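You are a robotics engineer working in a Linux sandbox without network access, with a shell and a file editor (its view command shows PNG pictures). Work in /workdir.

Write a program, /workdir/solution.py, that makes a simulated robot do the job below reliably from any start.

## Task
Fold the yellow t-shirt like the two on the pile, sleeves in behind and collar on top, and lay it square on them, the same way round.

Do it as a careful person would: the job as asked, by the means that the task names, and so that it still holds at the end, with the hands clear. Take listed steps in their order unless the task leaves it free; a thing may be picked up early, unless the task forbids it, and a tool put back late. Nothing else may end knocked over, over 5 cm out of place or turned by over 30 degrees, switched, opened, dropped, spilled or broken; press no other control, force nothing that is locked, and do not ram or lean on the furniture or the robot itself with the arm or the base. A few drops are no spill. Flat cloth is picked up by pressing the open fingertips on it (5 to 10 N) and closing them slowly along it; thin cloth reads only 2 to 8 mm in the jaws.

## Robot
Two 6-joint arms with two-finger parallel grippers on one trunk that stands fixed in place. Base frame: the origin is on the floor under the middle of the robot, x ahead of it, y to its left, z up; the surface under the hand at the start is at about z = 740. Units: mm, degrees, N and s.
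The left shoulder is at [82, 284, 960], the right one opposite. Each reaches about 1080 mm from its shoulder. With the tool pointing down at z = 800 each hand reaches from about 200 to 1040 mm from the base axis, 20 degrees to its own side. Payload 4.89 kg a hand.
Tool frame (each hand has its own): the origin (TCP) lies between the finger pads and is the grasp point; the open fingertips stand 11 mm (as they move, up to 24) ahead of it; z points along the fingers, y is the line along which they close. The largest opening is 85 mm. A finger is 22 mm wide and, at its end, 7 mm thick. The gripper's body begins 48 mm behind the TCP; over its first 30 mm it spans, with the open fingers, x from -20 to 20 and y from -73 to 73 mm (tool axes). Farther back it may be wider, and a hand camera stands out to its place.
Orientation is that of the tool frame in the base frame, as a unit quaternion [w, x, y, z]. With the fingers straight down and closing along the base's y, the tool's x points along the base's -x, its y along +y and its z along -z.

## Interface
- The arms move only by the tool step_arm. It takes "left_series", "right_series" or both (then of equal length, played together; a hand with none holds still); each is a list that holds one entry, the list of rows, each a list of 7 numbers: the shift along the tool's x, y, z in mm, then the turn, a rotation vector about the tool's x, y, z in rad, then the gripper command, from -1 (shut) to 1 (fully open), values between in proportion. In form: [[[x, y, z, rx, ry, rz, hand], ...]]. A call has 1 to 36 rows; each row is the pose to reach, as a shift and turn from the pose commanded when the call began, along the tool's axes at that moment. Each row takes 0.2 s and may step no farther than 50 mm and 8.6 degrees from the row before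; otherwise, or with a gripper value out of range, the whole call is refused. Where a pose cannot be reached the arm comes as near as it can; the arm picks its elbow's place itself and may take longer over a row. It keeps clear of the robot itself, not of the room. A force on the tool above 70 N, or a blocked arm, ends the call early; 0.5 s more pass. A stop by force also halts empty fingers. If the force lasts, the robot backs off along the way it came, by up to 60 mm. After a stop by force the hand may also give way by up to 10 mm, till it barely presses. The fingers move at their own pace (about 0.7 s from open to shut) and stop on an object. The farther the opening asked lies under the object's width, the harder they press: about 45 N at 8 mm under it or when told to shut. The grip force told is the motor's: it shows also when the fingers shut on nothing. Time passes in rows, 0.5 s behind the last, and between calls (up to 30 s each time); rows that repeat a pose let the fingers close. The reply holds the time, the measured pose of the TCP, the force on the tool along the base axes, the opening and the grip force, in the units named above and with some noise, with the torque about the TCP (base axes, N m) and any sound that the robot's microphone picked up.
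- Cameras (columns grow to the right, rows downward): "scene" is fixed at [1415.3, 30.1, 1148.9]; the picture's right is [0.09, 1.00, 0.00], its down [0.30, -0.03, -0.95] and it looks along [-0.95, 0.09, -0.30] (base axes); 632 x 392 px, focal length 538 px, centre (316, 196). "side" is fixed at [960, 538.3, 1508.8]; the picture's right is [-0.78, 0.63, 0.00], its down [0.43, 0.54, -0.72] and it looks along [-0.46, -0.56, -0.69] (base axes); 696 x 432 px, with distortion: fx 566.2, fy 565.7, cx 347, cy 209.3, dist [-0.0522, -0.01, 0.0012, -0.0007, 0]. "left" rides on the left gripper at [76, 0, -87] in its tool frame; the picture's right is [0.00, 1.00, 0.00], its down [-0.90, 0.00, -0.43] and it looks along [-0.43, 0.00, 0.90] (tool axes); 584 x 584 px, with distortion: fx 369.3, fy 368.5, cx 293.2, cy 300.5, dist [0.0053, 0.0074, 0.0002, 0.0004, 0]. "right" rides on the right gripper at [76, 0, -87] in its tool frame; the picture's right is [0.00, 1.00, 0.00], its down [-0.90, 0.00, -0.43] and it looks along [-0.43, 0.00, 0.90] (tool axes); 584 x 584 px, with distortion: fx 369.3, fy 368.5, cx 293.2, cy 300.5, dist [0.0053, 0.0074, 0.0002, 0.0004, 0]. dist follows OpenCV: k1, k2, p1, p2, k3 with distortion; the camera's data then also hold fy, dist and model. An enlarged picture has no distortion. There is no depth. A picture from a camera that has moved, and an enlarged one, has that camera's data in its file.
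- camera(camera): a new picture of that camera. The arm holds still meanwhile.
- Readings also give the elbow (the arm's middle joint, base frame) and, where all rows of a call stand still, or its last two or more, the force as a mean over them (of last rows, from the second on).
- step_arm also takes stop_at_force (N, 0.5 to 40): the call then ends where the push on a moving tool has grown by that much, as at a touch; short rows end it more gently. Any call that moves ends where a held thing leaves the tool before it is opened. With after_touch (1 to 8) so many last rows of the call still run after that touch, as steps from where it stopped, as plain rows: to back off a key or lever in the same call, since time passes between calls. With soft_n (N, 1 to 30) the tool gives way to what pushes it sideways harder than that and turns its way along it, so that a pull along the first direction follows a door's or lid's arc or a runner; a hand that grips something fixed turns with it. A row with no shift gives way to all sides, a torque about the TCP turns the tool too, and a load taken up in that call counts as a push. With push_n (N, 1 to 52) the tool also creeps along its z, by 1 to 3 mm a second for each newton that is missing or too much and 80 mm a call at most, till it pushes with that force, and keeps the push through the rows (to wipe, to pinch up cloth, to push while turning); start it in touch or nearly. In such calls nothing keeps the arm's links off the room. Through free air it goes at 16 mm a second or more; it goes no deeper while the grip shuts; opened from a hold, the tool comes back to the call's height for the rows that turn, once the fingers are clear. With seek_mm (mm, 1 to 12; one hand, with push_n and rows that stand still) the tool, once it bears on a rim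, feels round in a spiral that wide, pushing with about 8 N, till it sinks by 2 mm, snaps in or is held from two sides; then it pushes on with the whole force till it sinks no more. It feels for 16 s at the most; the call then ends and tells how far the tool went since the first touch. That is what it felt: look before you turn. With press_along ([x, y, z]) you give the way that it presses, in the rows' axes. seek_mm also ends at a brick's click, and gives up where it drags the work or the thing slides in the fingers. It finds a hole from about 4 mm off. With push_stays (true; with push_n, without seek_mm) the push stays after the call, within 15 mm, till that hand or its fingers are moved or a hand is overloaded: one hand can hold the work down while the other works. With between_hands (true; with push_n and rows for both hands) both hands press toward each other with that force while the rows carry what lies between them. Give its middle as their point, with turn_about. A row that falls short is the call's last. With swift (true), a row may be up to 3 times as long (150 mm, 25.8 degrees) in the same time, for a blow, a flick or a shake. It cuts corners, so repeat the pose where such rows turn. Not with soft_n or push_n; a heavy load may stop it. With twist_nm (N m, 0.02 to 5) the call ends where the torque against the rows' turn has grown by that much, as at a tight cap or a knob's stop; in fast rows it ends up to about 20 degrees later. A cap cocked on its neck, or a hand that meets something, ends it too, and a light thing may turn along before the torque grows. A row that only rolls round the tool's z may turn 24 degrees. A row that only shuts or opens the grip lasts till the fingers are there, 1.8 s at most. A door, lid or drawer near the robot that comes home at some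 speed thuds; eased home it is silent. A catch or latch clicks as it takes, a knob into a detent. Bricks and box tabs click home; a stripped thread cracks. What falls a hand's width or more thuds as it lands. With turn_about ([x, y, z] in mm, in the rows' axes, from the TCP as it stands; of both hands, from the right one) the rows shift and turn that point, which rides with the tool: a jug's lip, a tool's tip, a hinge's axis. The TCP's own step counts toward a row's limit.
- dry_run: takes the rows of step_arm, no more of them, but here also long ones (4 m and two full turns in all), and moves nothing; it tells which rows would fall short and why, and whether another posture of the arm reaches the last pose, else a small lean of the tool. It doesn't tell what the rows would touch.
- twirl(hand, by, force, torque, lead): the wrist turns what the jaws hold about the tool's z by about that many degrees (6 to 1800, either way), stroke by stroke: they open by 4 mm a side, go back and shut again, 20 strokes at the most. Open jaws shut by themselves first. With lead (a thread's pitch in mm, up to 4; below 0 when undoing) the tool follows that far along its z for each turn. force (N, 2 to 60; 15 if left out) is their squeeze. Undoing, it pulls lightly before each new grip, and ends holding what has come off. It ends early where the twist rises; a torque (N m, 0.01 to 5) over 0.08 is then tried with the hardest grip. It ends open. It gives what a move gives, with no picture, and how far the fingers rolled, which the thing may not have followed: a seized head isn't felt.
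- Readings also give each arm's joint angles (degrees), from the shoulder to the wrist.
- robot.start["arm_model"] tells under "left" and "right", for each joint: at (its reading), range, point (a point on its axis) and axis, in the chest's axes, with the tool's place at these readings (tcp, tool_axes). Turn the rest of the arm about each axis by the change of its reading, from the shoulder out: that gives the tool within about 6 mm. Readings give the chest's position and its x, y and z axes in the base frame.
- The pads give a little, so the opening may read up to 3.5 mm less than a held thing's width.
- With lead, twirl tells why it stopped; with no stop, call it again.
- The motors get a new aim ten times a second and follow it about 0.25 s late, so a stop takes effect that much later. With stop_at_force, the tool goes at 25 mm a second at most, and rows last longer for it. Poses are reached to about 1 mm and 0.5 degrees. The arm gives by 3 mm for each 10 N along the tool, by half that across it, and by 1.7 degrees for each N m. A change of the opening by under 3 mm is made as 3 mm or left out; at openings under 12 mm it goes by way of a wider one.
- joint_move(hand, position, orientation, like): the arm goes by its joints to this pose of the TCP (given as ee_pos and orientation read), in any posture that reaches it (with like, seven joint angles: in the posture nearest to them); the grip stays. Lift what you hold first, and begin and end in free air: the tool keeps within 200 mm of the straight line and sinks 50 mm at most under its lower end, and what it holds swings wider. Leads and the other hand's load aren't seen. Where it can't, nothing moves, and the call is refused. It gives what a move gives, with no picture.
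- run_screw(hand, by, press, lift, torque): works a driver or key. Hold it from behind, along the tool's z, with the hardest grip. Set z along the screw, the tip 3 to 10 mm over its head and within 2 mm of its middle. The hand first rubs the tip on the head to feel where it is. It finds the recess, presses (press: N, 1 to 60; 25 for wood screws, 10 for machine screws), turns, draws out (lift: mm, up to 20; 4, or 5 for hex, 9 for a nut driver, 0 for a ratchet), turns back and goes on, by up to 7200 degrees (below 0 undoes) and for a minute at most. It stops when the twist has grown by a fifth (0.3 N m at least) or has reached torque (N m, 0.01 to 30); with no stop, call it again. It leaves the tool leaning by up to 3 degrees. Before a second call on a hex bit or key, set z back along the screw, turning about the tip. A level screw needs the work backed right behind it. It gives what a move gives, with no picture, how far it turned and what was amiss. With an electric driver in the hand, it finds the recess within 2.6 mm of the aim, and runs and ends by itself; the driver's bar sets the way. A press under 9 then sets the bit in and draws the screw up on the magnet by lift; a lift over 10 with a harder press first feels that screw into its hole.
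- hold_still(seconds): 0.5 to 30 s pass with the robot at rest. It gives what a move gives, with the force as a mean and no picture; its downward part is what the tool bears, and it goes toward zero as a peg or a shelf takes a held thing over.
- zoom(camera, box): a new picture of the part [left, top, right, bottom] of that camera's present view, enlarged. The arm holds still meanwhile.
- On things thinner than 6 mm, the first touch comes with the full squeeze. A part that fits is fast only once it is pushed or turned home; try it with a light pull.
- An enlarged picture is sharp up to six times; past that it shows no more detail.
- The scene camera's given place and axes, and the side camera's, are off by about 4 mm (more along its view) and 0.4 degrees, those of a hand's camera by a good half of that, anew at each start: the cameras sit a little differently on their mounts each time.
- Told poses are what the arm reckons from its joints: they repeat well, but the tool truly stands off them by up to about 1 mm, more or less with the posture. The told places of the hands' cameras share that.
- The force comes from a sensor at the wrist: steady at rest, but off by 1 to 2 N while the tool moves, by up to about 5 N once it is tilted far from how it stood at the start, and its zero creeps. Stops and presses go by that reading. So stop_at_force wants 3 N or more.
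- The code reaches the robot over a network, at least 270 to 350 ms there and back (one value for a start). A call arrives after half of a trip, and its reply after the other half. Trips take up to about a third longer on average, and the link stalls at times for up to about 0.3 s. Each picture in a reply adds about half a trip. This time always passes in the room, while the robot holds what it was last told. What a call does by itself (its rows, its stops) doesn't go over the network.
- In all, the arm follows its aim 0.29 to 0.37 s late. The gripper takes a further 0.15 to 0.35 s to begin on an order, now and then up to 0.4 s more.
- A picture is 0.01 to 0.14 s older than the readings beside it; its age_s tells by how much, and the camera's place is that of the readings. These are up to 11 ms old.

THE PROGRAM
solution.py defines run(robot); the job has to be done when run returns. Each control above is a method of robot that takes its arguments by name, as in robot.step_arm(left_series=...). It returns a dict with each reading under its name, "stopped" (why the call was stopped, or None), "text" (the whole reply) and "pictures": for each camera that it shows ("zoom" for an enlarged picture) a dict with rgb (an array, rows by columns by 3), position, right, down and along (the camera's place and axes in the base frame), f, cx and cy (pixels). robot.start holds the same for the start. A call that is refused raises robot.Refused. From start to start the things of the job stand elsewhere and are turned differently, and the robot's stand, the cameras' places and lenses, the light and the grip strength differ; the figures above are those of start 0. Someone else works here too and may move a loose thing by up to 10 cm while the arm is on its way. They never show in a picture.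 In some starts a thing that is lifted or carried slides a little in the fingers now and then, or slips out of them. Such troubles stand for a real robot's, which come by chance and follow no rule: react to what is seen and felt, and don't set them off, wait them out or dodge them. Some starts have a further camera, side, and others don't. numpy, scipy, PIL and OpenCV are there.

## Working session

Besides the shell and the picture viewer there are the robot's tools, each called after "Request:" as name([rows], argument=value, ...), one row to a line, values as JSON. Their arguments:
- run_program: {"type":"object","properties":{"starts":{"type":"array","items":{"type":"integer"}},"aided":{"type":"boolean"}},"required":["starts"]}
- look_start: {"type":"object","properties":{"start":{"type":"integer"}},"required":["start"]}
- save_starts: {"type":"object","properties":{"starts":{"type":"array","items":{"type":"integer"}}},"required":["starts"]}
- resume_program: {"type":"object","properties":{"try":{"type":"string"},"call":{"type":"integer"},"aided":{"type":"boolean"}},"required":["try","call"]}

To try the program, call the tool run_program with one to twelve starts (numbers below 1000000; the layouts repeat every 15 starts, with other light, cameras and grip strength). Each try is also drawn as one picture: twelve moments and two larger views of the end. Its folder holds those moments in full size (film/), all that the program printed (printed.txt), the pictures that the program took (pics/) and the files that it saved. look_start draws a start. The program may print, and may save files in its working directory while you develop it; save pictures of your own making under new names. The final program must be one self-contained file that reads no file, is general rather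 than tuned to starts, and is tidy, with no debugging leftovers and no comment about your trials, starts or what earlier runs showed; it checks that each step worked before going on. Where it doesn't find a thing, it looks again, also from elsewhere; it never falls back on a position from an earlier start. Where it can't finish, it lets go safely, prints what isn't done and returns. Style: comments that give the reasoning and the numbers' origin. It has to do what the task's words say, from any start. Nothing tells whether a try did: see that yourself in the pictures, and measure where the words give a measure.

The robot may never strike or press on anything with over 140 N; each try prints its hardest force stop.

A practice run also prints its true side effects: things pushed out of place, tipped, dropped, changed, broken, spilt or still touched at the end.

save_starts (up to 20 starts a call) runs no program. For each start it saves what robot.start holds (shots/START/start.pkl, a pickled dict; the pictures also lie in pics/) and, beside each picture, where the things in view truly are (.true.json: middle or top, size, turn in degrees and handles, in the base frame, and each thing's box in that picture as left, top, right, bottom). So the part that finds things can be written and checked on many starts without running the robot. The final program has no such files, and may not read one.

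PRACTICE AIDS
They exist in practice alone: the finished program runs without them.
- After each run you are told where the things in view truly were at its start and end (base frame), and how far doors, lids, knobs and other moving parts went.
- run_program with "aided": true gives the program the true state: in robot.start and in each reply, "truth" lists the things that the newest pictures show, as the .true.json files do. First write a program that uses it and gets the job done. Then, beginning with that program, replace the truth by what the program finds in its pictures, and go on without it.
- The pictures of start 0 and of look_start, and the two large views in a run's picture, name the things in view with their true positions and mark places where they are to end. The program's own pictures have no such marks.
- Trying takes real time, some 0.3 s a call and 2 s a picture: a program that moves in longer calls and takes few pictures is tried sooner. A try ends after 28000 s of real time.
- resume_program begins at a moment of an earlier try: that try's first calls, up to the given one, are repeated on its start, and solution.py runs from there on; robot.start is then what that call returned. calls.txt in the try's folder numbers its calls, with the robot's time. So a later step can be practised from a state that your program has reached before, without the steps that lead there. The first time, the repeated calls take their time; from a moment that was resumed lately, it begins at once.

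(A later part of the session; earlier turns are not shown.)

View /workdir/my/v.png

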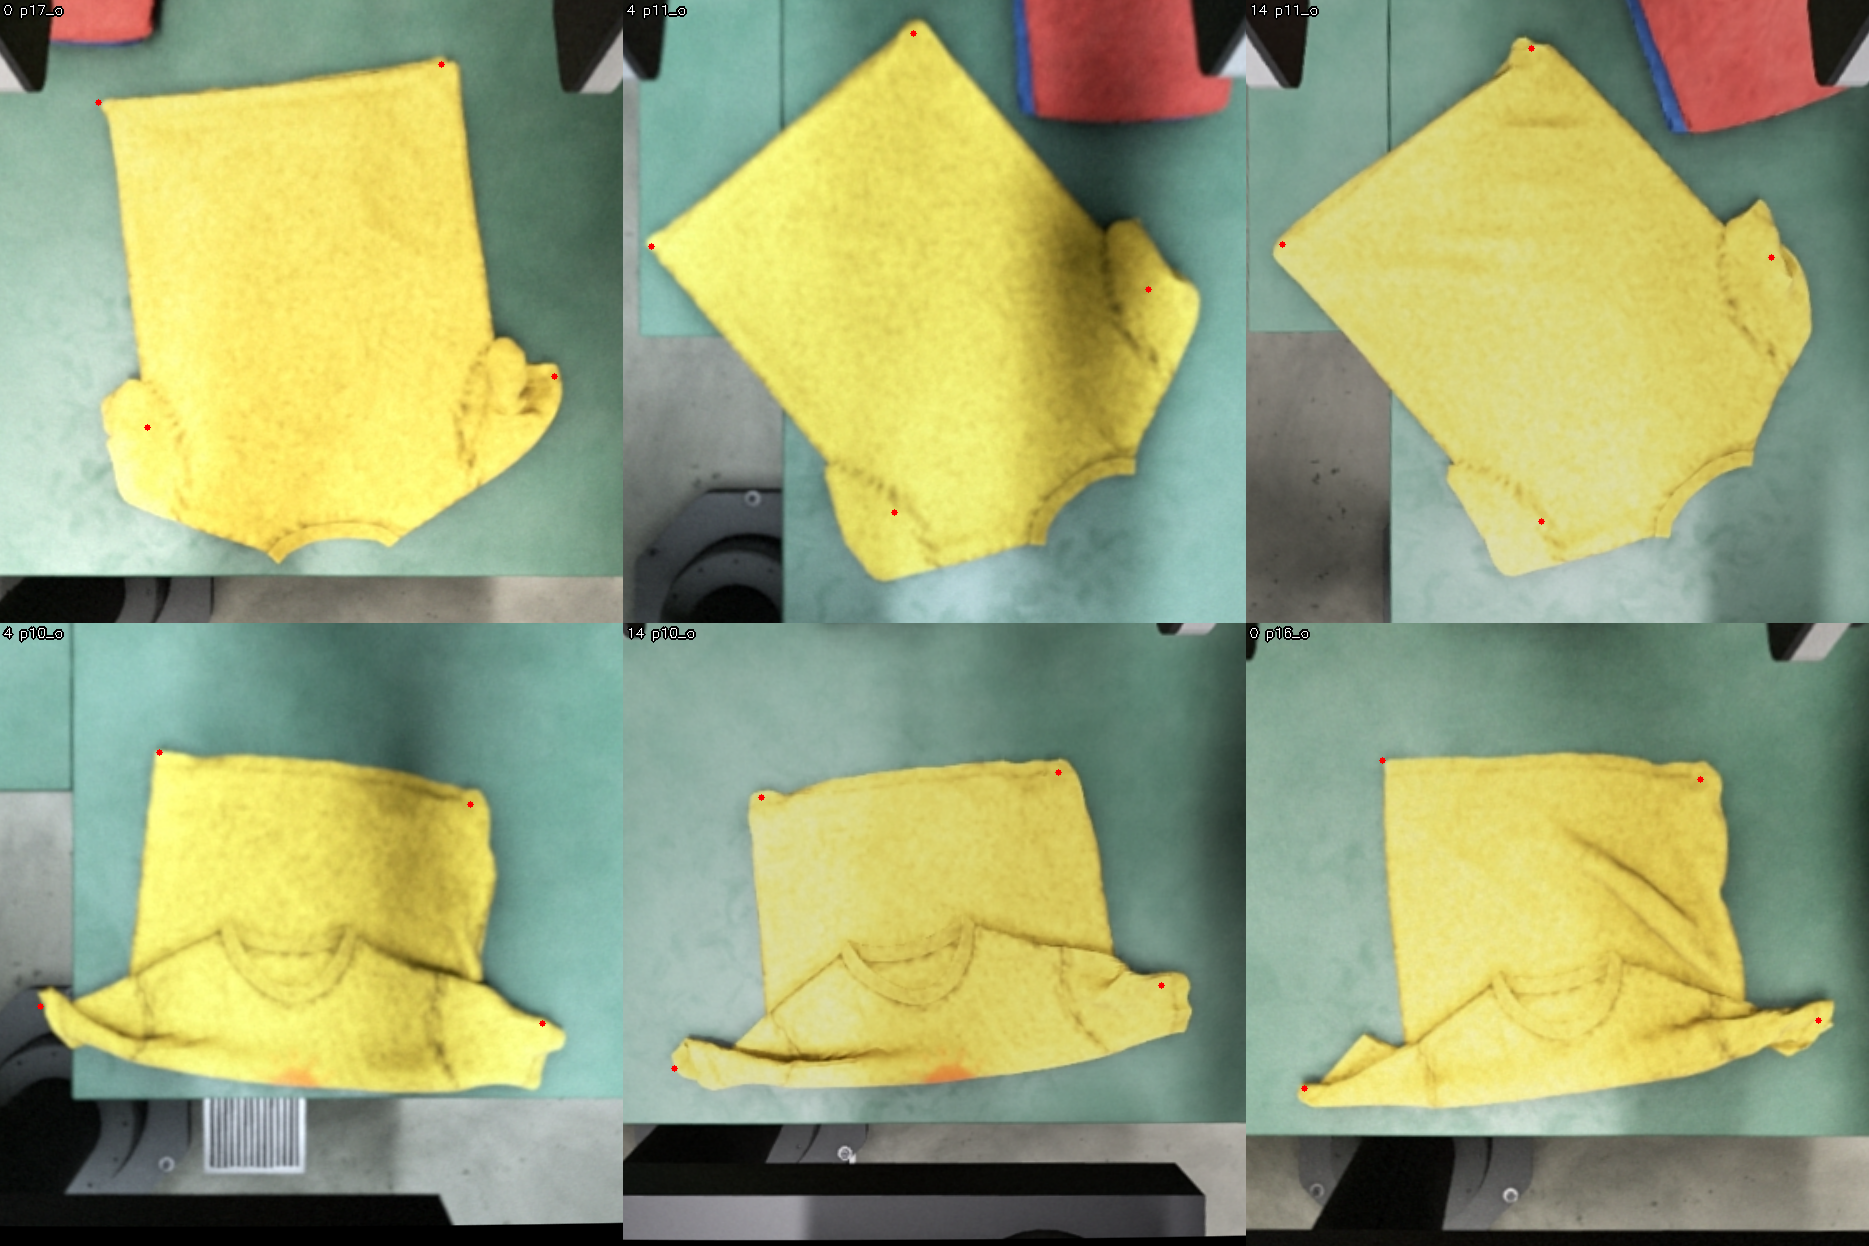

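```bash
cd /workdir && wc -l src/* my/*.py | tail -40 && cat src/a_geom.py
```

```text
    18 my/d4.py
    36 my/dev.py
    19 my/e1.py
    23 my/e10.py
    54 my/e11.py
    32 my/e2.py
    76 my/e3.py
    26 my/e4.py
   110 my/e7.py
    48 my/e8.py
    74 my/e9.py
    67 my/fake.py
    51 my/fitkin.py
    26 my/fitkin2.py
    25 my/fv.py
     4 my/ids.py
    37 my/kin.py
    11 my/lg.py
    55 my/lib0.py
     1 my/model.py
    16 my/montage.py
    22 my/off.py
     4 my/off2.py
    34 my/ortho0.py
    23 my/osheet.py
    12 my/pk.py
    19 my/res.py
    16 my/sheet.py
    11 my/t1.py
     6 my/t2.py
    11 my/t3.py
    11 my/t4.py
    14 my/t5.py
    16 my/t6.py
     8 my/t7.py
    20 my/t8.py
    11 my/t9.py
    56 my/x8.py
     8 my/zs.py
  2512 total
import itertools

import cv2
import numpy as np
from scipy import ndimage, optimize
from scipy.spatial.transform import Rotation

HANDS = ("left", "right")
UP = np.array([0.0, 0.0, 1.0])
TOOL_DOWN = np.diag([-1.0, 1.0, -1.0])       # fingers down, closing along the base's y
CAMERA = np.array([76.0, 0.0, -87.0])        # a hand's camera, in its tool frame
CAMERA_LEAN = 25.6                           # degrees from the tool's z to that camera's axis
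WIDE = 85.0                                  # the largest opening
TABLE = 740.0                                # the table top, as the task gives it; it is felt later
# The robot stops the axis of each of these parts so far from an arm's thick links, and from its beam.
ARM_BERTH = {"gripper": 132, "camera": 115, "flange": 168, "wrist": 152}
BEAM_BERTH = {"gripper": 105, "camera": 85, "flange": 110, "wrist": 110}
MARGIN = 6.0                                 # mm kept from every limit: the arm model's own error


class Mishap(Exception):
    """A step went wrong, but the job can go on from a new look."""


class GiveUp(Exception):
    """The job can't go on; the text says why."""


# ---------------------------------------------------------------- geometry

def vec(*values):
    return np.array(values, float)


def norm(v):
    return np.linalg.norm(v, axis=-1)


def unit(v):
    return v / (norm(v) + 1e-9)


def dot(a, b):
    return (a * b).sum(-1)


def lift(xy, z):
    return vec(xy[0], xy[1], z)


def way(degrees):
    return vec(np.cos(np.radians(degrees)), np.sin(np.radians(degrees)))


def bearing(v):
    return np.degrees(np.arctan2(v[1], v[0]))


def left_of(v):
    return vec(-v[1], v[0])


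def wrap(degrees):
    return (degrees + 180) % 360 - 180


def turn(axis, degrees):
    """Rotation matrix about an axis; a stack of them for an array of angles."""
    return Rotation.from_rotvec(np.multiply.outer(np.radians(degrees), axis)).as_matrix()


def tip_ahead(opening):
    """How far the fingertips stand ahead of the TCP. They swing on 57 mm links, from 11 mm
    when open to 24 mm when shut."""
    return np.sqrt(57.0 ** 2 - (opening / 2 - 6) ** 2) - 32.8


def gap(a0, a1, b0, b1):
    """Distance between the segments a0-a1 and b0-b1 (also for arrays of segments)."""
    da, db, off = a1 - a0, b1 - b0, a0 - b0
    aa, bb, ab = dot(da, da) + 1e-9, dot(db, db) + 1e-9, dot(da, db)
    ao, bo = dot(da, off), dot(db, off)
    s = np.clip((ab * bo - ao * bb) / (aa * bb - ab * ab + 1e-9), 0, 1)
    t = np.clip((ab * s + bo) / bb, 0, 1)
    s = np.clip((ab * t - ao) / aa, 0, 1)
    return norm(off + da * s[..., None] - db * t[..., None])


class Arm:
    """One arm's kinematics in closed form, elbow up, with the lengths of robot.start's model."""

    def __init__(self, model, chest):
        points, axes = np.array(model["point"]), np.array(model["axis"])
        normal = axes[1]
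        upper, fore = points[3] - points[1], points[4] - points[3]
        self.base = chest + points[0]
        self.upper = norm(upper - normal * (upper @ normal))
        self.fore = norm(fore - normal * (fore @ normal))
        step = (points[6] - points[5]) @ axes[5]
        wrist = points[5] + axes[5] * step
        self.wrist_link = abs(step)
        self.hand_link = norm(np.array(model["tcp"]) - wrist)
        self.offset = (wrist - points[0]) @ normal

    def solve(self, pos, rot):
        """The links as (end, end, radius), and the mm to spare before a joint's limit."""
        wrist = pos - self.hand_link * rot[..., 2]
        out = wrist - self.base
        radius = norm(out[..., :2])
        head = np.arctan2(out[..., 1], out[..., 0]) - np.arcsin(np.clip(self.offset / radius, -1, 1))
        ahead = np.stack([np.cos(head), np.sin(head), 0 * head], -1)
        aside = np.cross(UP, ahead)
        link = np.cross(rot[..., 2], aside)
        link /= norm(link)[..., None] + 1e-9
        bend = wrist - self.wrist_link * link
        fore_end = bend - self.offset * aside
        level, up = dot(fore_end - self.base, ahead), (fore_end - self.base)[..., 2]
        span = np.hypot(level, up)
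        rise = np.arctan2(up, level) + np.arccos(np.clip(
            (self.upper ** 2 + span ** 2 - self.fore ** 2) / (2 * self.upper * span), -1, 1))
        elbow = self.base + self.upper * (ahead * np.cos(rise)[..., None] + UP * np.sin(rise)[..., None])
        roll = np.degrees(np.arctan2(dot(rot[..., 1], link), -dot(rot[..., 0], link)))
        base, shoulder = self.base + 0 * wrist, self.base + self.offset * aside
        flange, camera = pos - 130 * rot[..., 2], pos + rot @ CAMERA
        links = {"foot": (base - 162 * UP, base, 80), "shoulder": (base, shoulder, 80),
                 "upper": (shoulder, elbow + self.offset * aside, 80), "fore": (elbow, fore_end, 65),
                 "bend": (fore_end, bend, 55), "wrist": (bend, wrist, 58), "flange": (wrist, flange, 60),
                 "gripper": (flange, pos - 25 * rot[..., 2], 48), "camera": (camera, camera, 30)}
        # Short of a straight elbow, of a wrist over the first axis, of an upper arm leant far
        # back and of the last joint's 175 degrees; a degree counts as 3 mm.
        spare = np.min([self.upper + self.fore - 10 - span, span - 160, radius - 150,
                        3 * (138 - np.degrees(rise)), 3 * (168 - abs(roll))], 0)
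        return links, spare

    def spare(self, pos, rot):
        """Mm to spare at this pose; below 0 the arm would stop short of it."""
        links, spare = self.solve(pos, rot)
        # The front edge of the beam that carries both arms.
        beam = [vec(self.base[0] + 60, y, self.base[2] - 192) + 0 * pos for y in (-600, 600)]
        for part, berth in BEAM_BERTH.items():
            spare = np.minimum(spare, gap(*links[part][:2], *beam) - berth)
        return np.minimum(spare, hand_to_arm(links, links))


def hand_to_arm(hand, arm):
    """Mm to spare between one arm's hand and wrist and the thick links of the same or the other arm."""
    return np.min([gap(*hand[part][:2], *arm[link][:2]) - berth
                   for part, berth in ARM_BERTH.items() for link in ("foot", "shoulder", "upper")], 0)


def between_arms(first, second):
    """Mm to spare between two arms' links."""
    return np.min([gap(a0, a1, b0, b1) - ra - rb for a0, a1, ra in first.values() for b0, b1, rb in second.values()]
                  + [hand_to_arm(first, second) - MARGIN, hand_to_arm(second, first) - MARGIN], 0)
```

```bash
cd /workdir && cat src/b_see.py
```

```text
# ---------------------------------------------------------------- pictures

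def project(picture, points):
    """Pixel column and row of points in the base frame; far off the picture if out of view."""
    ray = points - picture["position"]
    depth = ray @ picture["along"]
    x, y = ray @ picture["right"] / np.maximum(depth, 1), ray @ picture["down"] / np.maximum(depth, 1)
    r2 = x * x + y * y
    if picture.get("dist") is not None:
        k1, k2, p1, p2, k3 = picture["dist"]
        gain = 1 + r2 * (k1 + r2 * (k2 + r2 * k3))
        x, y = (x * gain + 2 * p1 * x * y + p2 * (r2 + 2 * x * x),
                y * gain + p1 * (r2 + 2 * y * y) + 2 * p2 * x * y)
    column = np.where((depth < 1) | (r2 > 1.6), -1e4, picture["cx"] + picture["f"] * x)
    return column, picture["cy"] + picture.get("fy", picture["f"]) * y


def disc(radius):
    size = 2 * int(round(radius)) + 1
    return cv2.getStructuringElement(cv2.MORPH_ELLIPSE, (size, size))


def morph(mask, operation, radius):
    return cv2.morphologyEx(mask.astype(np.uint8), operation, disc(radius)) > 0


def largest(mask):
    labels, count = ndimage.label(mask)
    return labels == 1 + np.argmax(np.bincount(labels.ravel())[1:]) if count else mask


def is_yellow(rgb):
    """Yellow has much more of both red and green than of blue. Grey things in warm light come up
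    to 25 levels; glare leaves the shirt only 45, but is brighter than they are."""
    warm = np.minimum(rgb[..., 0], rgb[..., 1])
    least = np.interp(warm, (0, 120, 215, 245), (5, 36, 40, 28))
    return (warm - rgb[..., 2] > least) & (rgb[..., 0] > 0.93 * rgb[..., 1])


def is_red(rgb):
    """Red, with green and blue about level: that leaves out wood and the shirt's orange print."""
    red, green, blue = np.moveaxis(rgb, -1, 0)
    return (red > 1.3 * np.maximum(green, blue) + 10) & (green - blue < 0.17 * red)


def greenness(rgb):
    """Levels of green over a mix of red and blue that a warm or cold cast leaves alone: 20 to 40
    on the table, also in glare, and under 8 on a grey floor."""
    return rgb[..., 1] - 0.6 * rgb[..., 0] - 0.4 * rgb[..., 2]


class Grid:
    """A level raster, seen from above with the base's x up and its y to the left."""

    def __init__(self, centre, half, cell):
        self.cell = cell
        self.corner = np.asarray(centre[:2]) + half
        self.shape = tuple(np.ceil(2 * (half + np.zeros(2)) / cell).astype(int))
        self.xy = self.place(np.stack(np.indices(self.shape), -1))

    def place(self, cells):
        return self.corner - np.asarray(cells) * self.cell

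    def read(self, raster, xy, outside=0.0):
        cells = (self.corner - np.asarray(xy)) / self.cell
        values = ndimage.map_coordinates(raster, cells.reshape(-1, 2).T, output=float, order=1, cval=outside)
        return values.reshape(cells.shape[:-1])

    def view(self, picture, z):
        """The picture thrown on this raster at height z, and where it shows that level."""
        column, row = project(picture, np.dstack([self.xy, np.full(self.shape, z)]))
        maps = column.astype(np.float32), row.astype(np.float32)
        rgb = cv2.remap(picture["rgb"].astype(np.float32), *maps, cv2.INTER_LINEAR)
        return rgb, cv2.remap(picture["clear"], *maps, cv2.INTER_NEAREST) > 0

    def depth(self, mask):
        """Signed distance to the mask's edge in mm, above 0 inside."""
        inside = cv2.distanceTransform(np.pad(mask, 1).astype(np.uint8), cv2.DIST_L2, 5)[1:-1, 1:-1]
        outside = cv2.distanceTransform((~mask).astype(np.uint8), cv2.DIST_L2, 5)
        return self.cell * np.where(mask, inside - 0.5, 0.5 - outside)

    def outline(self, mask, step=2.0):
        """The mask's outer edge, anticlockwise from above, as points `step` mm apart."""
        found = cv2.findContours(mask.astype(np.uint8), cv2.RETR_EXTERNAL, cv2.CHAIN_APPROX_NONE)[0]
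        line = self.place(max(found, key=len)[:, 0, ::-1])
        line = ndimage.gaussian_filter1d(line, 1.2, axis=0, mode="wrap")
        if np.sum(line[:, 0] * np.roll(line[:, 1], -1) - line[:, 1] * np.roll(line[:, 0], -1)) < 0:
            line = line[::-1]
        line = np.vstack([line, line[:1]])
        run = np.r_[0, np.cumsum(norm(np.diff(line, axis=0)))]
        return np.stack([np.interp(np.arange(0, run[-1], step), run, line[:, k]) for k in (0, 1)], 1)


def clear_of_robot(picture, pos, rot, opening, other_links):
    """The pixels of a hand's picture that neither its own fingers nor the other arm cover."""
    clear = np.ones(picture["rgb"].shape[:2], np.uint8)
    half = opening / 2

    def blank(points):
        column, row = project({**picture, "dist": None}, points)
        pixels = np.stack([column, row], 1)[column > -9e3]
        if len(pixels) > 2:
            cv2.fillConvexPoly(clear, cv2.convexHull(pixels.astype(np.int32)), 0)

    # Each finger's pad and its links, and the palm, as boxes in the tool frame with 3 mm to spare.
    boxes = [((-22, 22), (-40, 40), (-75, -44))]
    for side in (-1, 1):
        boxes.append(((-14, 14), (side * (half - 3), side * (half + 13)), (-30, tip_ahead(opening) + 3)))
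        boxes.append(((-17, 19), (side * (half - 12), side * (half + 34)), (-60, tip_ahead(opening) - 36)))
    for box in boxes:
        blank(pos + np.array(list(itertools.product(*box))) @ rot.T)
    ball = np.array([unit(vec(*v)) for v in itertools.product((-1, 0, 1), repeat=3)])
    for start, end, radius in other_links.values():
        for first, second in itertools.pairwise(np.linspace(start, end, 6)):
            blank(np.vstack([first + ball * (radius + 25), second + ball * (radius + 25)]))
    return clear


def fit_line(points):
    """A point on the best line, its way (first point to last) and the points' RMS distance."""
    middle = points.mean(0)
    along = np.linalg.svd(points - middle, full_matrices=False)[2][0]
    along = along * np.sign(along @ (points[-1] - points[0]) + 1e-9)
    return middle, along, float(np.std((points - middle) @ left_of(along)))


class Frame:
    """A garment's own axes: u across it to the left, v along it towards the collar."""

    def __init__(self, origin, axis):
        self.origin, self.axis, self.across = np.asarray(origin, float), unit(axis), left_of(unit(axis))

    def at(self, u, v):
        return self.origin + np.multiply.outer(u, self.across) + np.multiply.outer(v, self.axis)

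    def own(self, xy):
        return (xy - self.origin) @ self.across, (xy - self.origin) @ self.axis


class Grip:
    """A place to pinch: the fingers come down around xy and close along `across`, while their
    middle moves by `shift` that way."""

    def __init__(self, xy, across, opening, shift=0.0, merit=0.0):
        self.xy, self.across, self.opening, self.shift, self.merit = xy, unit(across), opening, shift, merit

    def reversed(self):
        """The same grip with the fingers' places swapped."""
        return Grip(self.xy, -self.across, self.opening, -self.shift, self.merit)

    def fingers(self):
        return self.xy + np.outer((-1, 1), self.across) * (self.opening / 2 + 4)


def edge_grip(edge, inward, bite, outside=12.0):
    """One finger pins the cloth `bite` mm inside its edge and stays there, so that nothing is
    dragged; the other comes along the table from outside and turns the edge up against it."""
    opening = bite + outside
    return Grip(edge + (bite - opening / 2) * inward, inward, opening, shift=opening / 2)


class Cloth:
    """The yellow shirt's outline at height z: what no picture shows to be anything else."""

    def __init__(self, grid, pictures, z):
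        views = [grid.view(picture, z) for picture in pictures]
        self.grid, (self.rgb, seen) = grid, views[0]
        yellow = np.all([is_yellow(rgb) | ~shown for rgb, shown in views], 0) & seen
        self.mask = ndimage.binary_fill_holes(largest(morph(yellow, cv2.MORPH_OPEN, 1)))
        self.area = self.mask.sum() * grid.cell ** 2
        # Even a tight heap covers a hand's breadth squared.
        self.found = self.area > 100 ** 2
        if self.found:
            self.centre = grid.xy[self.mask].mean(0)
            self.edge = grid.outline(self.mask)
            self.depth = grid.depth(self.mask)
            rim = morph(self.mask, cv2.MORPH_DILATE, 2) & ~self.mask
            self.whole = (rim & ~seen).sum() < 10 and not (self.mask[[0, -1]].any() or self.mask[:, [0, -1]].any())

    def inside(self, xy):
        return self.grid.read(self.depth, xy, -99.0)

    def stretch(self, start, end):
        """The outline between two of its point numbers, going anticlockwise."""
        return self.edge[np.arange(start, start + (end - start) % len(self.edge) + 1) % len(self.edge)]

    def corners(self, arm=36.0, sharper=128.0):
        """Point numbers of the outline's outward corners, as measured over `arm` mm to each side."""
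        steps = int(arm / 2)
        before, after = self.edge - np.roll(self.edge, steps, 0), np.roll(self.edge, -steps, 0) - self.edge
        bend = np.degrees(np.arctan2(before[:, 0] * after[:, 1] - before[:, 1] * after[:, 0], dot(before, after)))
        peak = bend == ndimage.maximum_filter1d(bend, 2 * steps + 1, mode="wrap")
        return np.flatnonzero(peak & (bend > 180 - sharper))

    def ends(self):
        """Grips on the parts that stick out, with more merit the narrower they are."""
        before, after = np.roll(self.edge, 33, 0), np.roll(self.edge, -33, 0)
        out = self.edge - (before + after) / 2
        convex = out[:, 0] * (after - before)[:, 1] > out[:, 1] * (after - before)[:, 0]
        # 66 mm along the outline to each side: 0 on a straight edge, 0.3 at a square corner and
        # 0.6 at the end of a sleeve.
        narrow = ndimage.gaussian_filter1d(np.where(convex, 1 - norm(after - before) / 132, 0), 2, mode="wrap")
        grips = []
        for k in np.flatnonzero((narrow == ndimage.maximum_filter1d(narrow, 41, mode="wrap")) & (narrow > 0.08)):
            inward = -unit(out[k])
            xy, across = self.edge[k] + 22 * inward, left_of(inward)
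            to_left, to_right = (min(self.run(xy, side * across), 32) for side in (1, -1))
            grips.append(Grip(xy + across * (to_left - to_right) / 2, across,
                              np.clip(to_left + to_right + 16, 48, 66), merit=narrow[k]))
        return grips

    def run(self, start, direction):
        """How far the cloth goes on unbroken from a point along a direction."""
        return float(np.argmin(self.inside(start + np.outer(np.arange(600.0), direction)) > 0))

    def reach(self, start, direction):
        """How far the cloth goes from a point along a direction; 0 if there is none that way."""
        run = np.arange(0, 600.0)
        on = np.flatnonzero(self.inside(start + np.outer(run, direction)) > 0)
        return float(run[on[-1]]) if len(on) else 0.0

    def sides(self, frame, heights):
        """How far the cloth reaches from a frame's axis at these v: to the left, and to the right."""
        return np.array([[self.reach(frame.at(0, v), side * frame.across) for v in heights] for side in (1, -1)])

    def follow(self, frame, u, v):
        """The frame moved so that its points (u, v) lie on this outline, and the mean mm left."""
        def moved(change):
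            return Frame(frame.origin + change[:2], way(bearing(frame.axis) + change[2]))

        fits = [optimize.least_squares(lambda change: self.inside(moved(change).at(u, v)), (x, y, 0.0),
                                       loss="soft_l1", f_scale=2, x_scale=(4, 4, 1))
                for x, y in itertools.product((0.1, -70, 70), repeat=2)]
        best = min(fits, key=lambda fit: abs(fit.fun).mean() + 0.01 * norm(fit.x))
        return moved(best.x), abs(best.fun).mean()

    def oblong(self, axis):
        """The frame in the middle of a folded shirt, square to its sides, and its width and length."""
        frame = Frame(self.centre, axis)
        for _ in range(2):
            heights = np.linspace(-0.36, 0.3, 12) * np.ptp(frame.own(self.edge)[1])
            left, right = self.sides(frame, heights)
            middle, along, _ = fit_line(frame.at((left - right) / 2, heights))
            frame = Frame(middle, along)
        v = frame.own(self.edge)[1]
        fold = -self.run(frame.origin, -frame.axis)
        # The collar's points stand about 8 mm beyond the shoulders.
        end = v.max() - 8
        return Frame(frame.at(0, (fold + end) / 2), frame.axis), np.median(left + right), end - fold

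    def shows_print(self, xy):
        """Whether the front's print, an orange disc 40 mm wide, shows within 50 mm of xy. It has
        far less green than the cloth all round it, but as much red, which a shadow has not."""
        red, green = self.rgb[..., 0], self.rgb[..., 1]
        near = (norm(self.grid.xy - xy) < 50) & (self.depth > 25)

        def spot_and_ring(values):
            spot = cv2.GaussianBlur(values, (0, 0), 6 / self.grid.cell)
            steps = [34 / self.grid.cell * way(angle) for angle in range(0, 360, 45)]
            return spot, np.array([ndimage.shift(spot, step, order=0, mode="nearest") for step in steps])

        share, shares = spot_and_ring(green / (red + 1))
        light, lights = spot_and_ring(red)
        return bool((near & (share < np.sort(shares, 0)[1] - 0.06) & (light > 0.9 * np.median(lights, 0))).any())


class Hem:
    """A straight edge between two square corners, with the side seams that run up from them."""

    def __init__(self, cloth, start, end):
        edge = cloth.stretch(start, end)
        self.line = fit_line(edge[8:-8])
        # The outline runs anticlockwise: down the left seam, along the hem and up the right seam.
        self.seams = {1: fit_line(cloth.stretch(start - 75, start - 10)[::-1]),
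                      -1: fit_line(cloth.stretch(end + 10, end + 75))}
        self.corner = {1: edge[0], -1: edge[-1]}
        axis = unit(self.seams[1][1] + self.seams[-1][1])
        self.frame = Frame((edge[0] + edge[-1]) / 2, axis)
        self.width = (self.seams[1][0] - self.seams[-1][0]) @ self.frame.across
        splay = abs(wrap(bearing(self.seams[1][1]) - bearing(self.seams[-1][1])))
        skew = abs(wrap(bearing(axis) - bearing(left_of(self.line[1]))))
        crooked = self.line[2] + self.seams[1][2] + self.seams[-1][2]
        # About 1 for a shirt that lies open, and over 3 for the chance edges of a heap.
        self.fault = splay / 15 + skew / 15 + crooked / 7


def find_hem(cloth, least, most):
    """The pair of corners between `least` and `most` mm apart that looks most like a hem, if any does."""
    hems = []
    for start, end in itertools.permutations(cloth.corners(), 2):
        chord = norm(cloth.edge[start] - cloth.edge[end])
        if least < chord < most and 2 * len(cloth.stretch(start, end)) < 1.25 * chord:
            hems.append(Hem(cloth, start, end))
    return min((hem for hem in hems if hem.fault < 2.6), key=lambda hem: hem.fault, default=None)


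class Pile:
    """The top shirt of the pile: its middle, its size and the way to its collar."""

    def __init__(self, grid, picture, top):
        rgb, seen = grid.view(picture, top - 6)      # its rounded rim makes the outline
        mask = ndimage.binary_fill_holes(largest(morph(is_red(rgb) & seen, cv2.MORPH_OPEN, 2)))
        self.found = mask.sum() * grid.cell ** 2 > 120 ** 2
        if not self.found:
            return
        self.top = top
        self.whole = not (morph(mask, cv2.MORPH_DILATE, 3) & ~seen).any()
        middle, size, angle = cv2.minAreaRect(grid.outline(mask).astype(np.float32))
        self.width, self.length = sorted(size)
        frame = Frame(middle, way(angle + (0 if size[0] > size[1] else 90)))
        # The neckband's seams are the only dark lines well inside the outline.
        light = rgb.sum(-1)
        lines = np.clip(cv2.GaussianBlur(light, (0, 0), 8 / grid.cell) - cv2.GaussianBlur(light, (0, 0), 1), 4, None)
        u, v = frame.own(grid.xy)
        band = (grid.depth(mask) > 10) & (abs(u) < self.width / 3) & (abs(v) > self.length / 5)
        self.contrast = lines[band & (v > 0)].mean() / lines[band & (v < 0)].mean()
        self.frame = Frame(middle, frame.axis * (1 if self.contrast > 1 else -1))

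    def distance(self, xy):
        """Mm outside the pile; the shirt underneath may stand out by 12."""
        u, v = self.frame.own(xy)
        du, dv = abs(u) - self.width / 2 - 12, abs(v) - self.length / 2 - 12
        return np.hypot(np.maximum(du, 0), np.maximum(dv, 0)) + np.minimum(np.maximum(du, dv), 0)
```

```bash
cd /workdir && cat src/c_move.py
```

```text
# ---------------------------------------------------------------- moving

# A pose is seven numbers: the point of the shut fingertips, the yaw (at 0 the fingers close along
# y and the camera is behind them), the way in which the fingers lean from straight down (x and y,
# in degrees) and the opening.
XY, TIP, Z, YAW, LEAN, OPENING = slice(0, 2), slice(0, 3), 2, 3, slice(4, 6), 6
SHUT_TIP = tip_ahead(12.0)
STRIDE, SWING = 48.0, 8.2                    # mm and degrees a row, just inside the robot's limits
EXTRA_LEANS = np.array(sorted(np.arange(-60, 80, 1.5), key=abs))


def pose(xy, z, yaw, opening, lean=(0, 0)):
    return np.r_[xy[:2], z, yaw, lean, opening].astype(float)


def altered(base, xy=None, z=None, yaw=None, lean=None, opening=None):
    new = base.copy()
    for part, value in ((XY, xy), (Z, z), (YAW, yaw), (LEAN, lean), (OPENING, opening)):
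        if value is not None:
            new[part] = value
    return new


def tilt(lean):
    return Rotation.from_rotvec(np.radians(lean) @ np.array([[0, -1, 0], [1, 0, 0]])).as_matrix()


def tool(poses):
    """The TCP and the tool's axes for a pose, or for an array of poses."""
    rot = tilt(poses[..., LEAN]) @ turn(UP, poses[..., YAW]) @ TOOL_DOWN
    return poses[..., TIP] - SHUT_TIP * rot[..., 2], rot


def other(hand):
    return HANDS[hand == HANDS[0]]


class Hands:
    """Plans and plays the rows of both arms, and keeps the poses that were last commanded."""

    def __init__(self, robot):
        self.robot, self.read = robot, robot.start
        chest = np.array(robot.start["chest position"])
        self.arm = {hand: Arm(robot.start["arm_model"][hand], chest) for hand in HANDS}
        self.at = {hand: pose((0, 0), 0, 0, self.width(hand)) for hand in HANDS}
        self.ground = lambda xy: TABLE
        self.adopt(HANDS)

    def width(self, hand):
        return self.read[hand + "_grip_width"]

    def force(self, hand):
        return np.array(self.read[hand + "_contact_force"])

    def holds(self, hand):
        """Shut fingers read 0 when empty, and about 2 mm on the least bit of cloth."""
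        return self.at[hand][OPENING] == 0 and self.width(hand) > 0.7

    def measured(self, hand):
        rot = Rotation.from_quat(np.roll(self.read[hand + "_orientation"], -1)).as_matrix()
        lean = unit(rot[:2, 2]) * np.degrees(np.arccos(np.clip(-rot[2, 2], -1, 1)))
        tip = self.read[hand + "_ee_pos"] + SHUT_TIP * rot[:, 2]
        before = self.at[hand]
        yaw = before[YAW] + wrap(bearing(-(tilt(lean).T @ rot)[:, 0]) - before[YAW])
        return pose(tip, tip[2], yaw, before[OPENING], lean)

    def adopt(self, hands):
        for hand in hands:
            self.at[hand] = self.measured(hand)

    def settle(self):
        """At rest in free air the readings tell the commanded poses exactly."""
        self.read = self.robot.hold_still(seconds=0.5)
        self.adopt(HANDS)

    def links(self, hand, poses):
        return self.arm[hand].solve(*tool(poses))[0]

    def yaw_for(self, hand, xy, yaw):
        """The same yaw, counted from the middle of the wrist's range at that place."""
        middle = bearing(xy - self.arm[hand].base[:2])
        return middle + wrap(yaw - middle)

    def can(self, hand, poses):
        """Whether the arm reaches these poses with the camera, palm and wrist off the ground."""
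        pos, rot = tool(poses)
        good = self.arm[hand].spare(pos, rot) > MARGIN
        for point, radius in ((CAMERA, 36), (vec(0, 45, -60), 30), (vec(0, -45, -60), 30), (vec(0, 0, -150), 65)):
            place = pos + rot @ point
            good &= place[..., 2] - radius > self.ground(place[..., :2])
        return good

    def within_reach(self, hand, poses):
        """The poses, leant no more than needed. Pointing the fingers away from the arm's base
        adds up to 150 mm of reach; pointing them at it keeps the wrist off the arm itself."""
        poses = np.array(poses)
        for k in np.flatnonzero(~self.can(hand, poses)):
            trials = np.tile(poses[k], (len(EXTRA_LEANS), 1))
            trials[:, LEAN] += np.outer(EXTRA_LEANS, unit(poses[k, XY] - self.arm[hand].base[:2]))
            good = self.can(hand, trials) & (norm(trials[:, LEAN]) < 75)
            if not good.any():
                return None
            poses[k] = trials[good.argmax()]
        return poses

    def fit(self, ways):
        """A quick test: whether both hands can be at their waypoints, pair by pair."""
        poses = [self.within_reach(hand, ways[hand]) for hand in HANDS]
        return all(line is not None for line in poses) and between_arms(*map(self.links, HANDS, poses)).min() > 0

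    def rows(self, ways, stride=STRIDE):
        """Rows that take the hands through their waypoints in step, or None if they can't."""
        ways = {hand: self.within_reach(hand, way_) for hand, way_ in ways.items()}
        if any(way_ is None for way_ in ways.values()):
            return None
        rows = {hand: [self.at[hand]] for hand in ways}
        for goals in zip(*ways.values(), strict=True):
            count = 1
            while True:
                legs, longest = {}, 0
                for hand, goal in zip(ways, goals):
                    legs[hand] = self.within_reach(hand, np.linspace(rows[hand][-1], goal, count + 1)[1:])
                    if legs[hand] is None or count > 200:
                        return None
                    legs[hand][:, OPENING] = goal[OPENING]
                    pos, rot = tool(np.vstack([rows[hand][-1], legs[hand]]))
                    swing = Rotation.from_matrix(rot[:-1].transpose(0, 2, 1) @ rot[1:]).magnitude()
                    longest = max(longest, norm(np.diff(pos, axis=0)).max() / stride, np.degrees(swing).max() / SWING)
                if longest <= 1:
                    break
                count = max(count + 1, int(count * min(longest, 3 if count > 1 else 99)))
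            for hand in ways:
                rows[hand] += list(legs[hand])
        rows = {hand: np.array(line) for hand, line in rows.items()}
        if len(rows) == 2:
            clearance = between_arms(*(self.links(hand, rows[hand]) for hand in rows))
            # Arms that stand too near each other may still move apart.
            if clearance.min() < min(0, clearance[0] - 1):
                return None
        return {hand: line[1:] for hand, line in rows.items()}

    def move(self, ways, stride=STRIDE, **options):
        """Play waypoints. True if a stop that the options ask for came; any other is a Mishap."""
        rows = self.rows(ways, stride)
        if rows is None:
            raise Mishap("a pose is out of reach")
        if len(rows) == 1:
            self.make_way(*rows, self.links(*rows, *rows.values()))
        held = [hand for hand in HANDS if self.holds(hand)]
        for first in range(0, len(next(iter(rows.values()))), 36):
            series = {}
            for hand in rows:
                part = rows[hand][first:first + 36]
                (pos0, rot0), (pos, rot) = tool(self.at[hand]), tool(part)
                series[hand + "_series"] = [np.column_stack([
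                    (pos - pos0) @ rot0, Rotation.from_matrix(rot0.T @ rot).as_rotvec(),
                    np.clip(2 * part[:, OPENING] / WIDE - 1, -1, 1)]).tolist()]
                self.at[hand] = part[-1].copy()
            self.read = self.robot.step_arm(**series, **options)
            # The arm is up to 4 mm from its aim as a fast call ends, and gives 0.3 mm a newton.
            short = any(norm(self.measured(hand)[TIP] - self.at[hand][TIP]) > 9 + 0.4 * norm(self.force(hand))
                        for hand in rows)
            if self.read["stopped"] or short:
                self.adopt(rows)
                for hand in rows:
                    self.at[hand][OPENING] = self.width(hand) if self.width(hand) > 16 else 0
                if "stop_at_force" in options and self.read["stopped"] and all(map(self.holds, held)):
                    return True
                raise Mishap(self.read["stopped"] or "an arm fell short")
        if any(self.at[hand][OPENING] == 0 and not self.holds(hand) for hand in held):
            raise Mishap("the cloth slipped out")
        return False

    def way_out(self, hand, links):
        """Where the other hand has to be, to be clear of these links of this hand's arm: no farther
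        out than it must go. None if there is no such place."""
        idle = other(hand)
        now, base = self.at[idle], self.arm[idle].base
        if between_arms(links, self.links(idle, now)).min() > 25:
            return now
        rests = [pose((x, base[1] + np.sign(base[1]) * y), max(now[Z], TABLE + 380), 0, now[OPENING])
                 for y in (-200, -80, 40, 160, 280) for x in (420, 560)]
        room = [min(between_arms(links, self.links(idle, rest)).min(), 60) for rest in rests]
        return next((rests[k] for k in np.argsort(-np.array(room), kind="stable")
                     if room[k] > 5 and self.rows({idle: [rests[k]], hand: [self.at[hand]]})), None)

    def make_way(self, hand, links):
        rest = self.way_out(hand, links)
        if rest is None:
            raise Mishap("the arms are in each other's way")
        if rest is not self.at[other(hand)]:
            self.move({other(hand): [rest], hand: [self.at[hand]]})

    def strain(self, hand, waypoints):
        """A measure of how ill these waypoints suit a hand: the rows that they take, and the
        degrees of lean that its reach adds to them. Infinite if it can't go through them."""
        rows = self.rows({hand: waypoints})
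        if rows is None or self.way_out(hand, self.links(hand, rows[hand])) is None:
            return np.inf
        added = self.within_reach(hand, waypoints)[:, LEAN] - np.array(waypoints)[:, LEAN]
        return len(rows[hand]) + norm(added).max() + norm(waypoints[0][LEAN])

    def picture(self, hand):
        picture = dict(self.robot.camera(camera=hand)["pictures"][hand])
        picture["clear"] = clear_of_robot(picture, *tool(self.at[hand]), self.width(hand),
                                          self.links(other(hand), self.at[other(hand)]))
        return picture

    def viewpoint(self, hand, target, eye):
        """The pose with the camera at `eye`. The fingers hide one side of its picture, so the
        target goes 11 degrees to the other side, in the middle of what is left."""
        slant = target[:2] - eye[:2]
        lean = unit(slant) * np.degrees(np.arctan2(norm(slant), eye[2] - target[2]))
        poses = np.array([pose((0, 0), 0, yaw, WIDE, lean - (CAMERA_LEAN - 11) * way(yaw))
                          for yaw in (0, bearing(eye[:2] - self.arm[hand].base[:2]))])
        pos, rot = tool(poses)
        poses[:, TIP] = eye - pos - rot @ CAMERA
        return next(iter(poses[self.can(hand, poses)]), None)

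    def look(self, target, height, aside=(0, 0), hands=HANDS):
        """A picture of the target from `height` above it, as straight down as an arm can take it."""
        for back, hand in itertools.product((0, 50, -50, 100, -100, 160, 230, 300, 400), hands):
            eye = target + lift(aside + back * unit(self.arm[hand].base[:2] - target[:2]), height)
            goal = self.viewpoint(hand, target, eye)
            if goal is not None and self.strain(hand, [goal]) < np.inf:
                links = {**self.links(hand, goal), "sight": (target, eye - 200 * UP, 0.33 * height)}
                if self.way_out(hand, links) is not None:
                    self.make_way(hand, links)
                self.move({hand: [goal]})
                self.settle()
                return self.picture(hand)
        raise Mishap("no arm can look there")

    def feel(self, hand, xy, about):
        """The height of what lies under xy, felt with the open fingers, which give the most."""
        above = about + 30
        start = self.pinch_pose(hand, xy, above, 0, WIDE)
        if start is None:
            return None
        self.move({hand: [altered(start, z=start[Z] + 80), start]})
        touched = self.move({hand: [altered(start, z=start[Z] - 55)]}, stop_at_force=3)
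        end = self.at[hand]
        height = above + end[Z] - start[Z] - 0.3 * self.force(hand)[2]
        self.move({hand: [altered(end, z=end[Z] + 120)]})
        return height if touched else None

    def pinch_pose(self, hand, xy, level, yaw, opening):
        """The pose with both open fingertips on `level`, leant about the line between them by as
        little as the arm needs."""
        yaw = self.yaw_for(hand, xy, yaw)
        leans = sorted(itertools.product(np.arange(-38, 39, 2), (0, -3, 3, -6, 6)),
                       key=lambda pair: abs(pair[0]) + 6 * abs(pair[1]))
        poses = np.array([pose(xy, level, yaw, opening, a * way(yaw) + b * way(yaw + 90)) for a, b in leans])
        poses = self.on_tips(poses, opening)
        raised = poses + pose((0, 0), 40, 0, 0)
        return next(iter(poses[self.can(hand, poses) & self.can(hand, raised)]), None)

    @staticmethod
    def on_tips(poses, opening):
        """Shift poses so that it is the lowest corner of the opened fingers that has their height."""
        poses, rot = poses.copy(), tool(poses)[1]
        poses[..., TIP] += (SHUT_TIP - tip_ahead(max(opening, 12))) * rot[..., 2]
        poses[..., Z] += 11 * abs(rot[..., 2, 0]) + opening / 2 * abs(rot[..., 2, 1])
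        poses[..., OPENING] = opening
        return poses

    def pinch_way(self, hand, grip, level, flip):
        """Waypoints that come down open and close along the ground in seven steps, following the
        fingertips' arc; None if out of reach. `flip` turns the hand round, by 0 or 180 degrees."""
        down = self.pinch_pose(hand, grip.xy, level, bearing(grip.across) - 90 + flip, grip.opening)
        if down is None:
            return None
        waypoints = [altered(down, z=down[Z] + rise) for rise in (100, 42, 14, 0, -0.1)]
        orders = [*np.linspace(grip.opening, 6, 8)[1:], 0, 0, 0]
        # The fingers begin about a row after the arm, which therefore goes by the order before.
        # It keeps creeping, for a row that only shuts would wait until the fingers met.
        for k, (order, opening) in enumerate(zip(orders, [grip.opening, *np.maximum(orders, 6)])):
            xy = grip.xy + grip.shift * (1 - opening / grip.opening) * grip.across
            waypoints.append(altered(self.on_tips(altered(down, xy=xy, z=level + 0.05 * k), opening), opening=order))
        return waypoints

    def pinch(self, ways):
        self.move(ways)
        if not all(map(self.holds, ways)):
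            raise Mishap("a pinch missed the cloth")

    def let_go(self, hand):
        free = altered(self.at[hand], z=self.at[hand][Z] + 8, opening=36)
        self.move({hand: [altered(free, opening=self.at[hand][OPENING]), free,
                          altered(free, z=max(free[Z], TABLE + 150))]})
```

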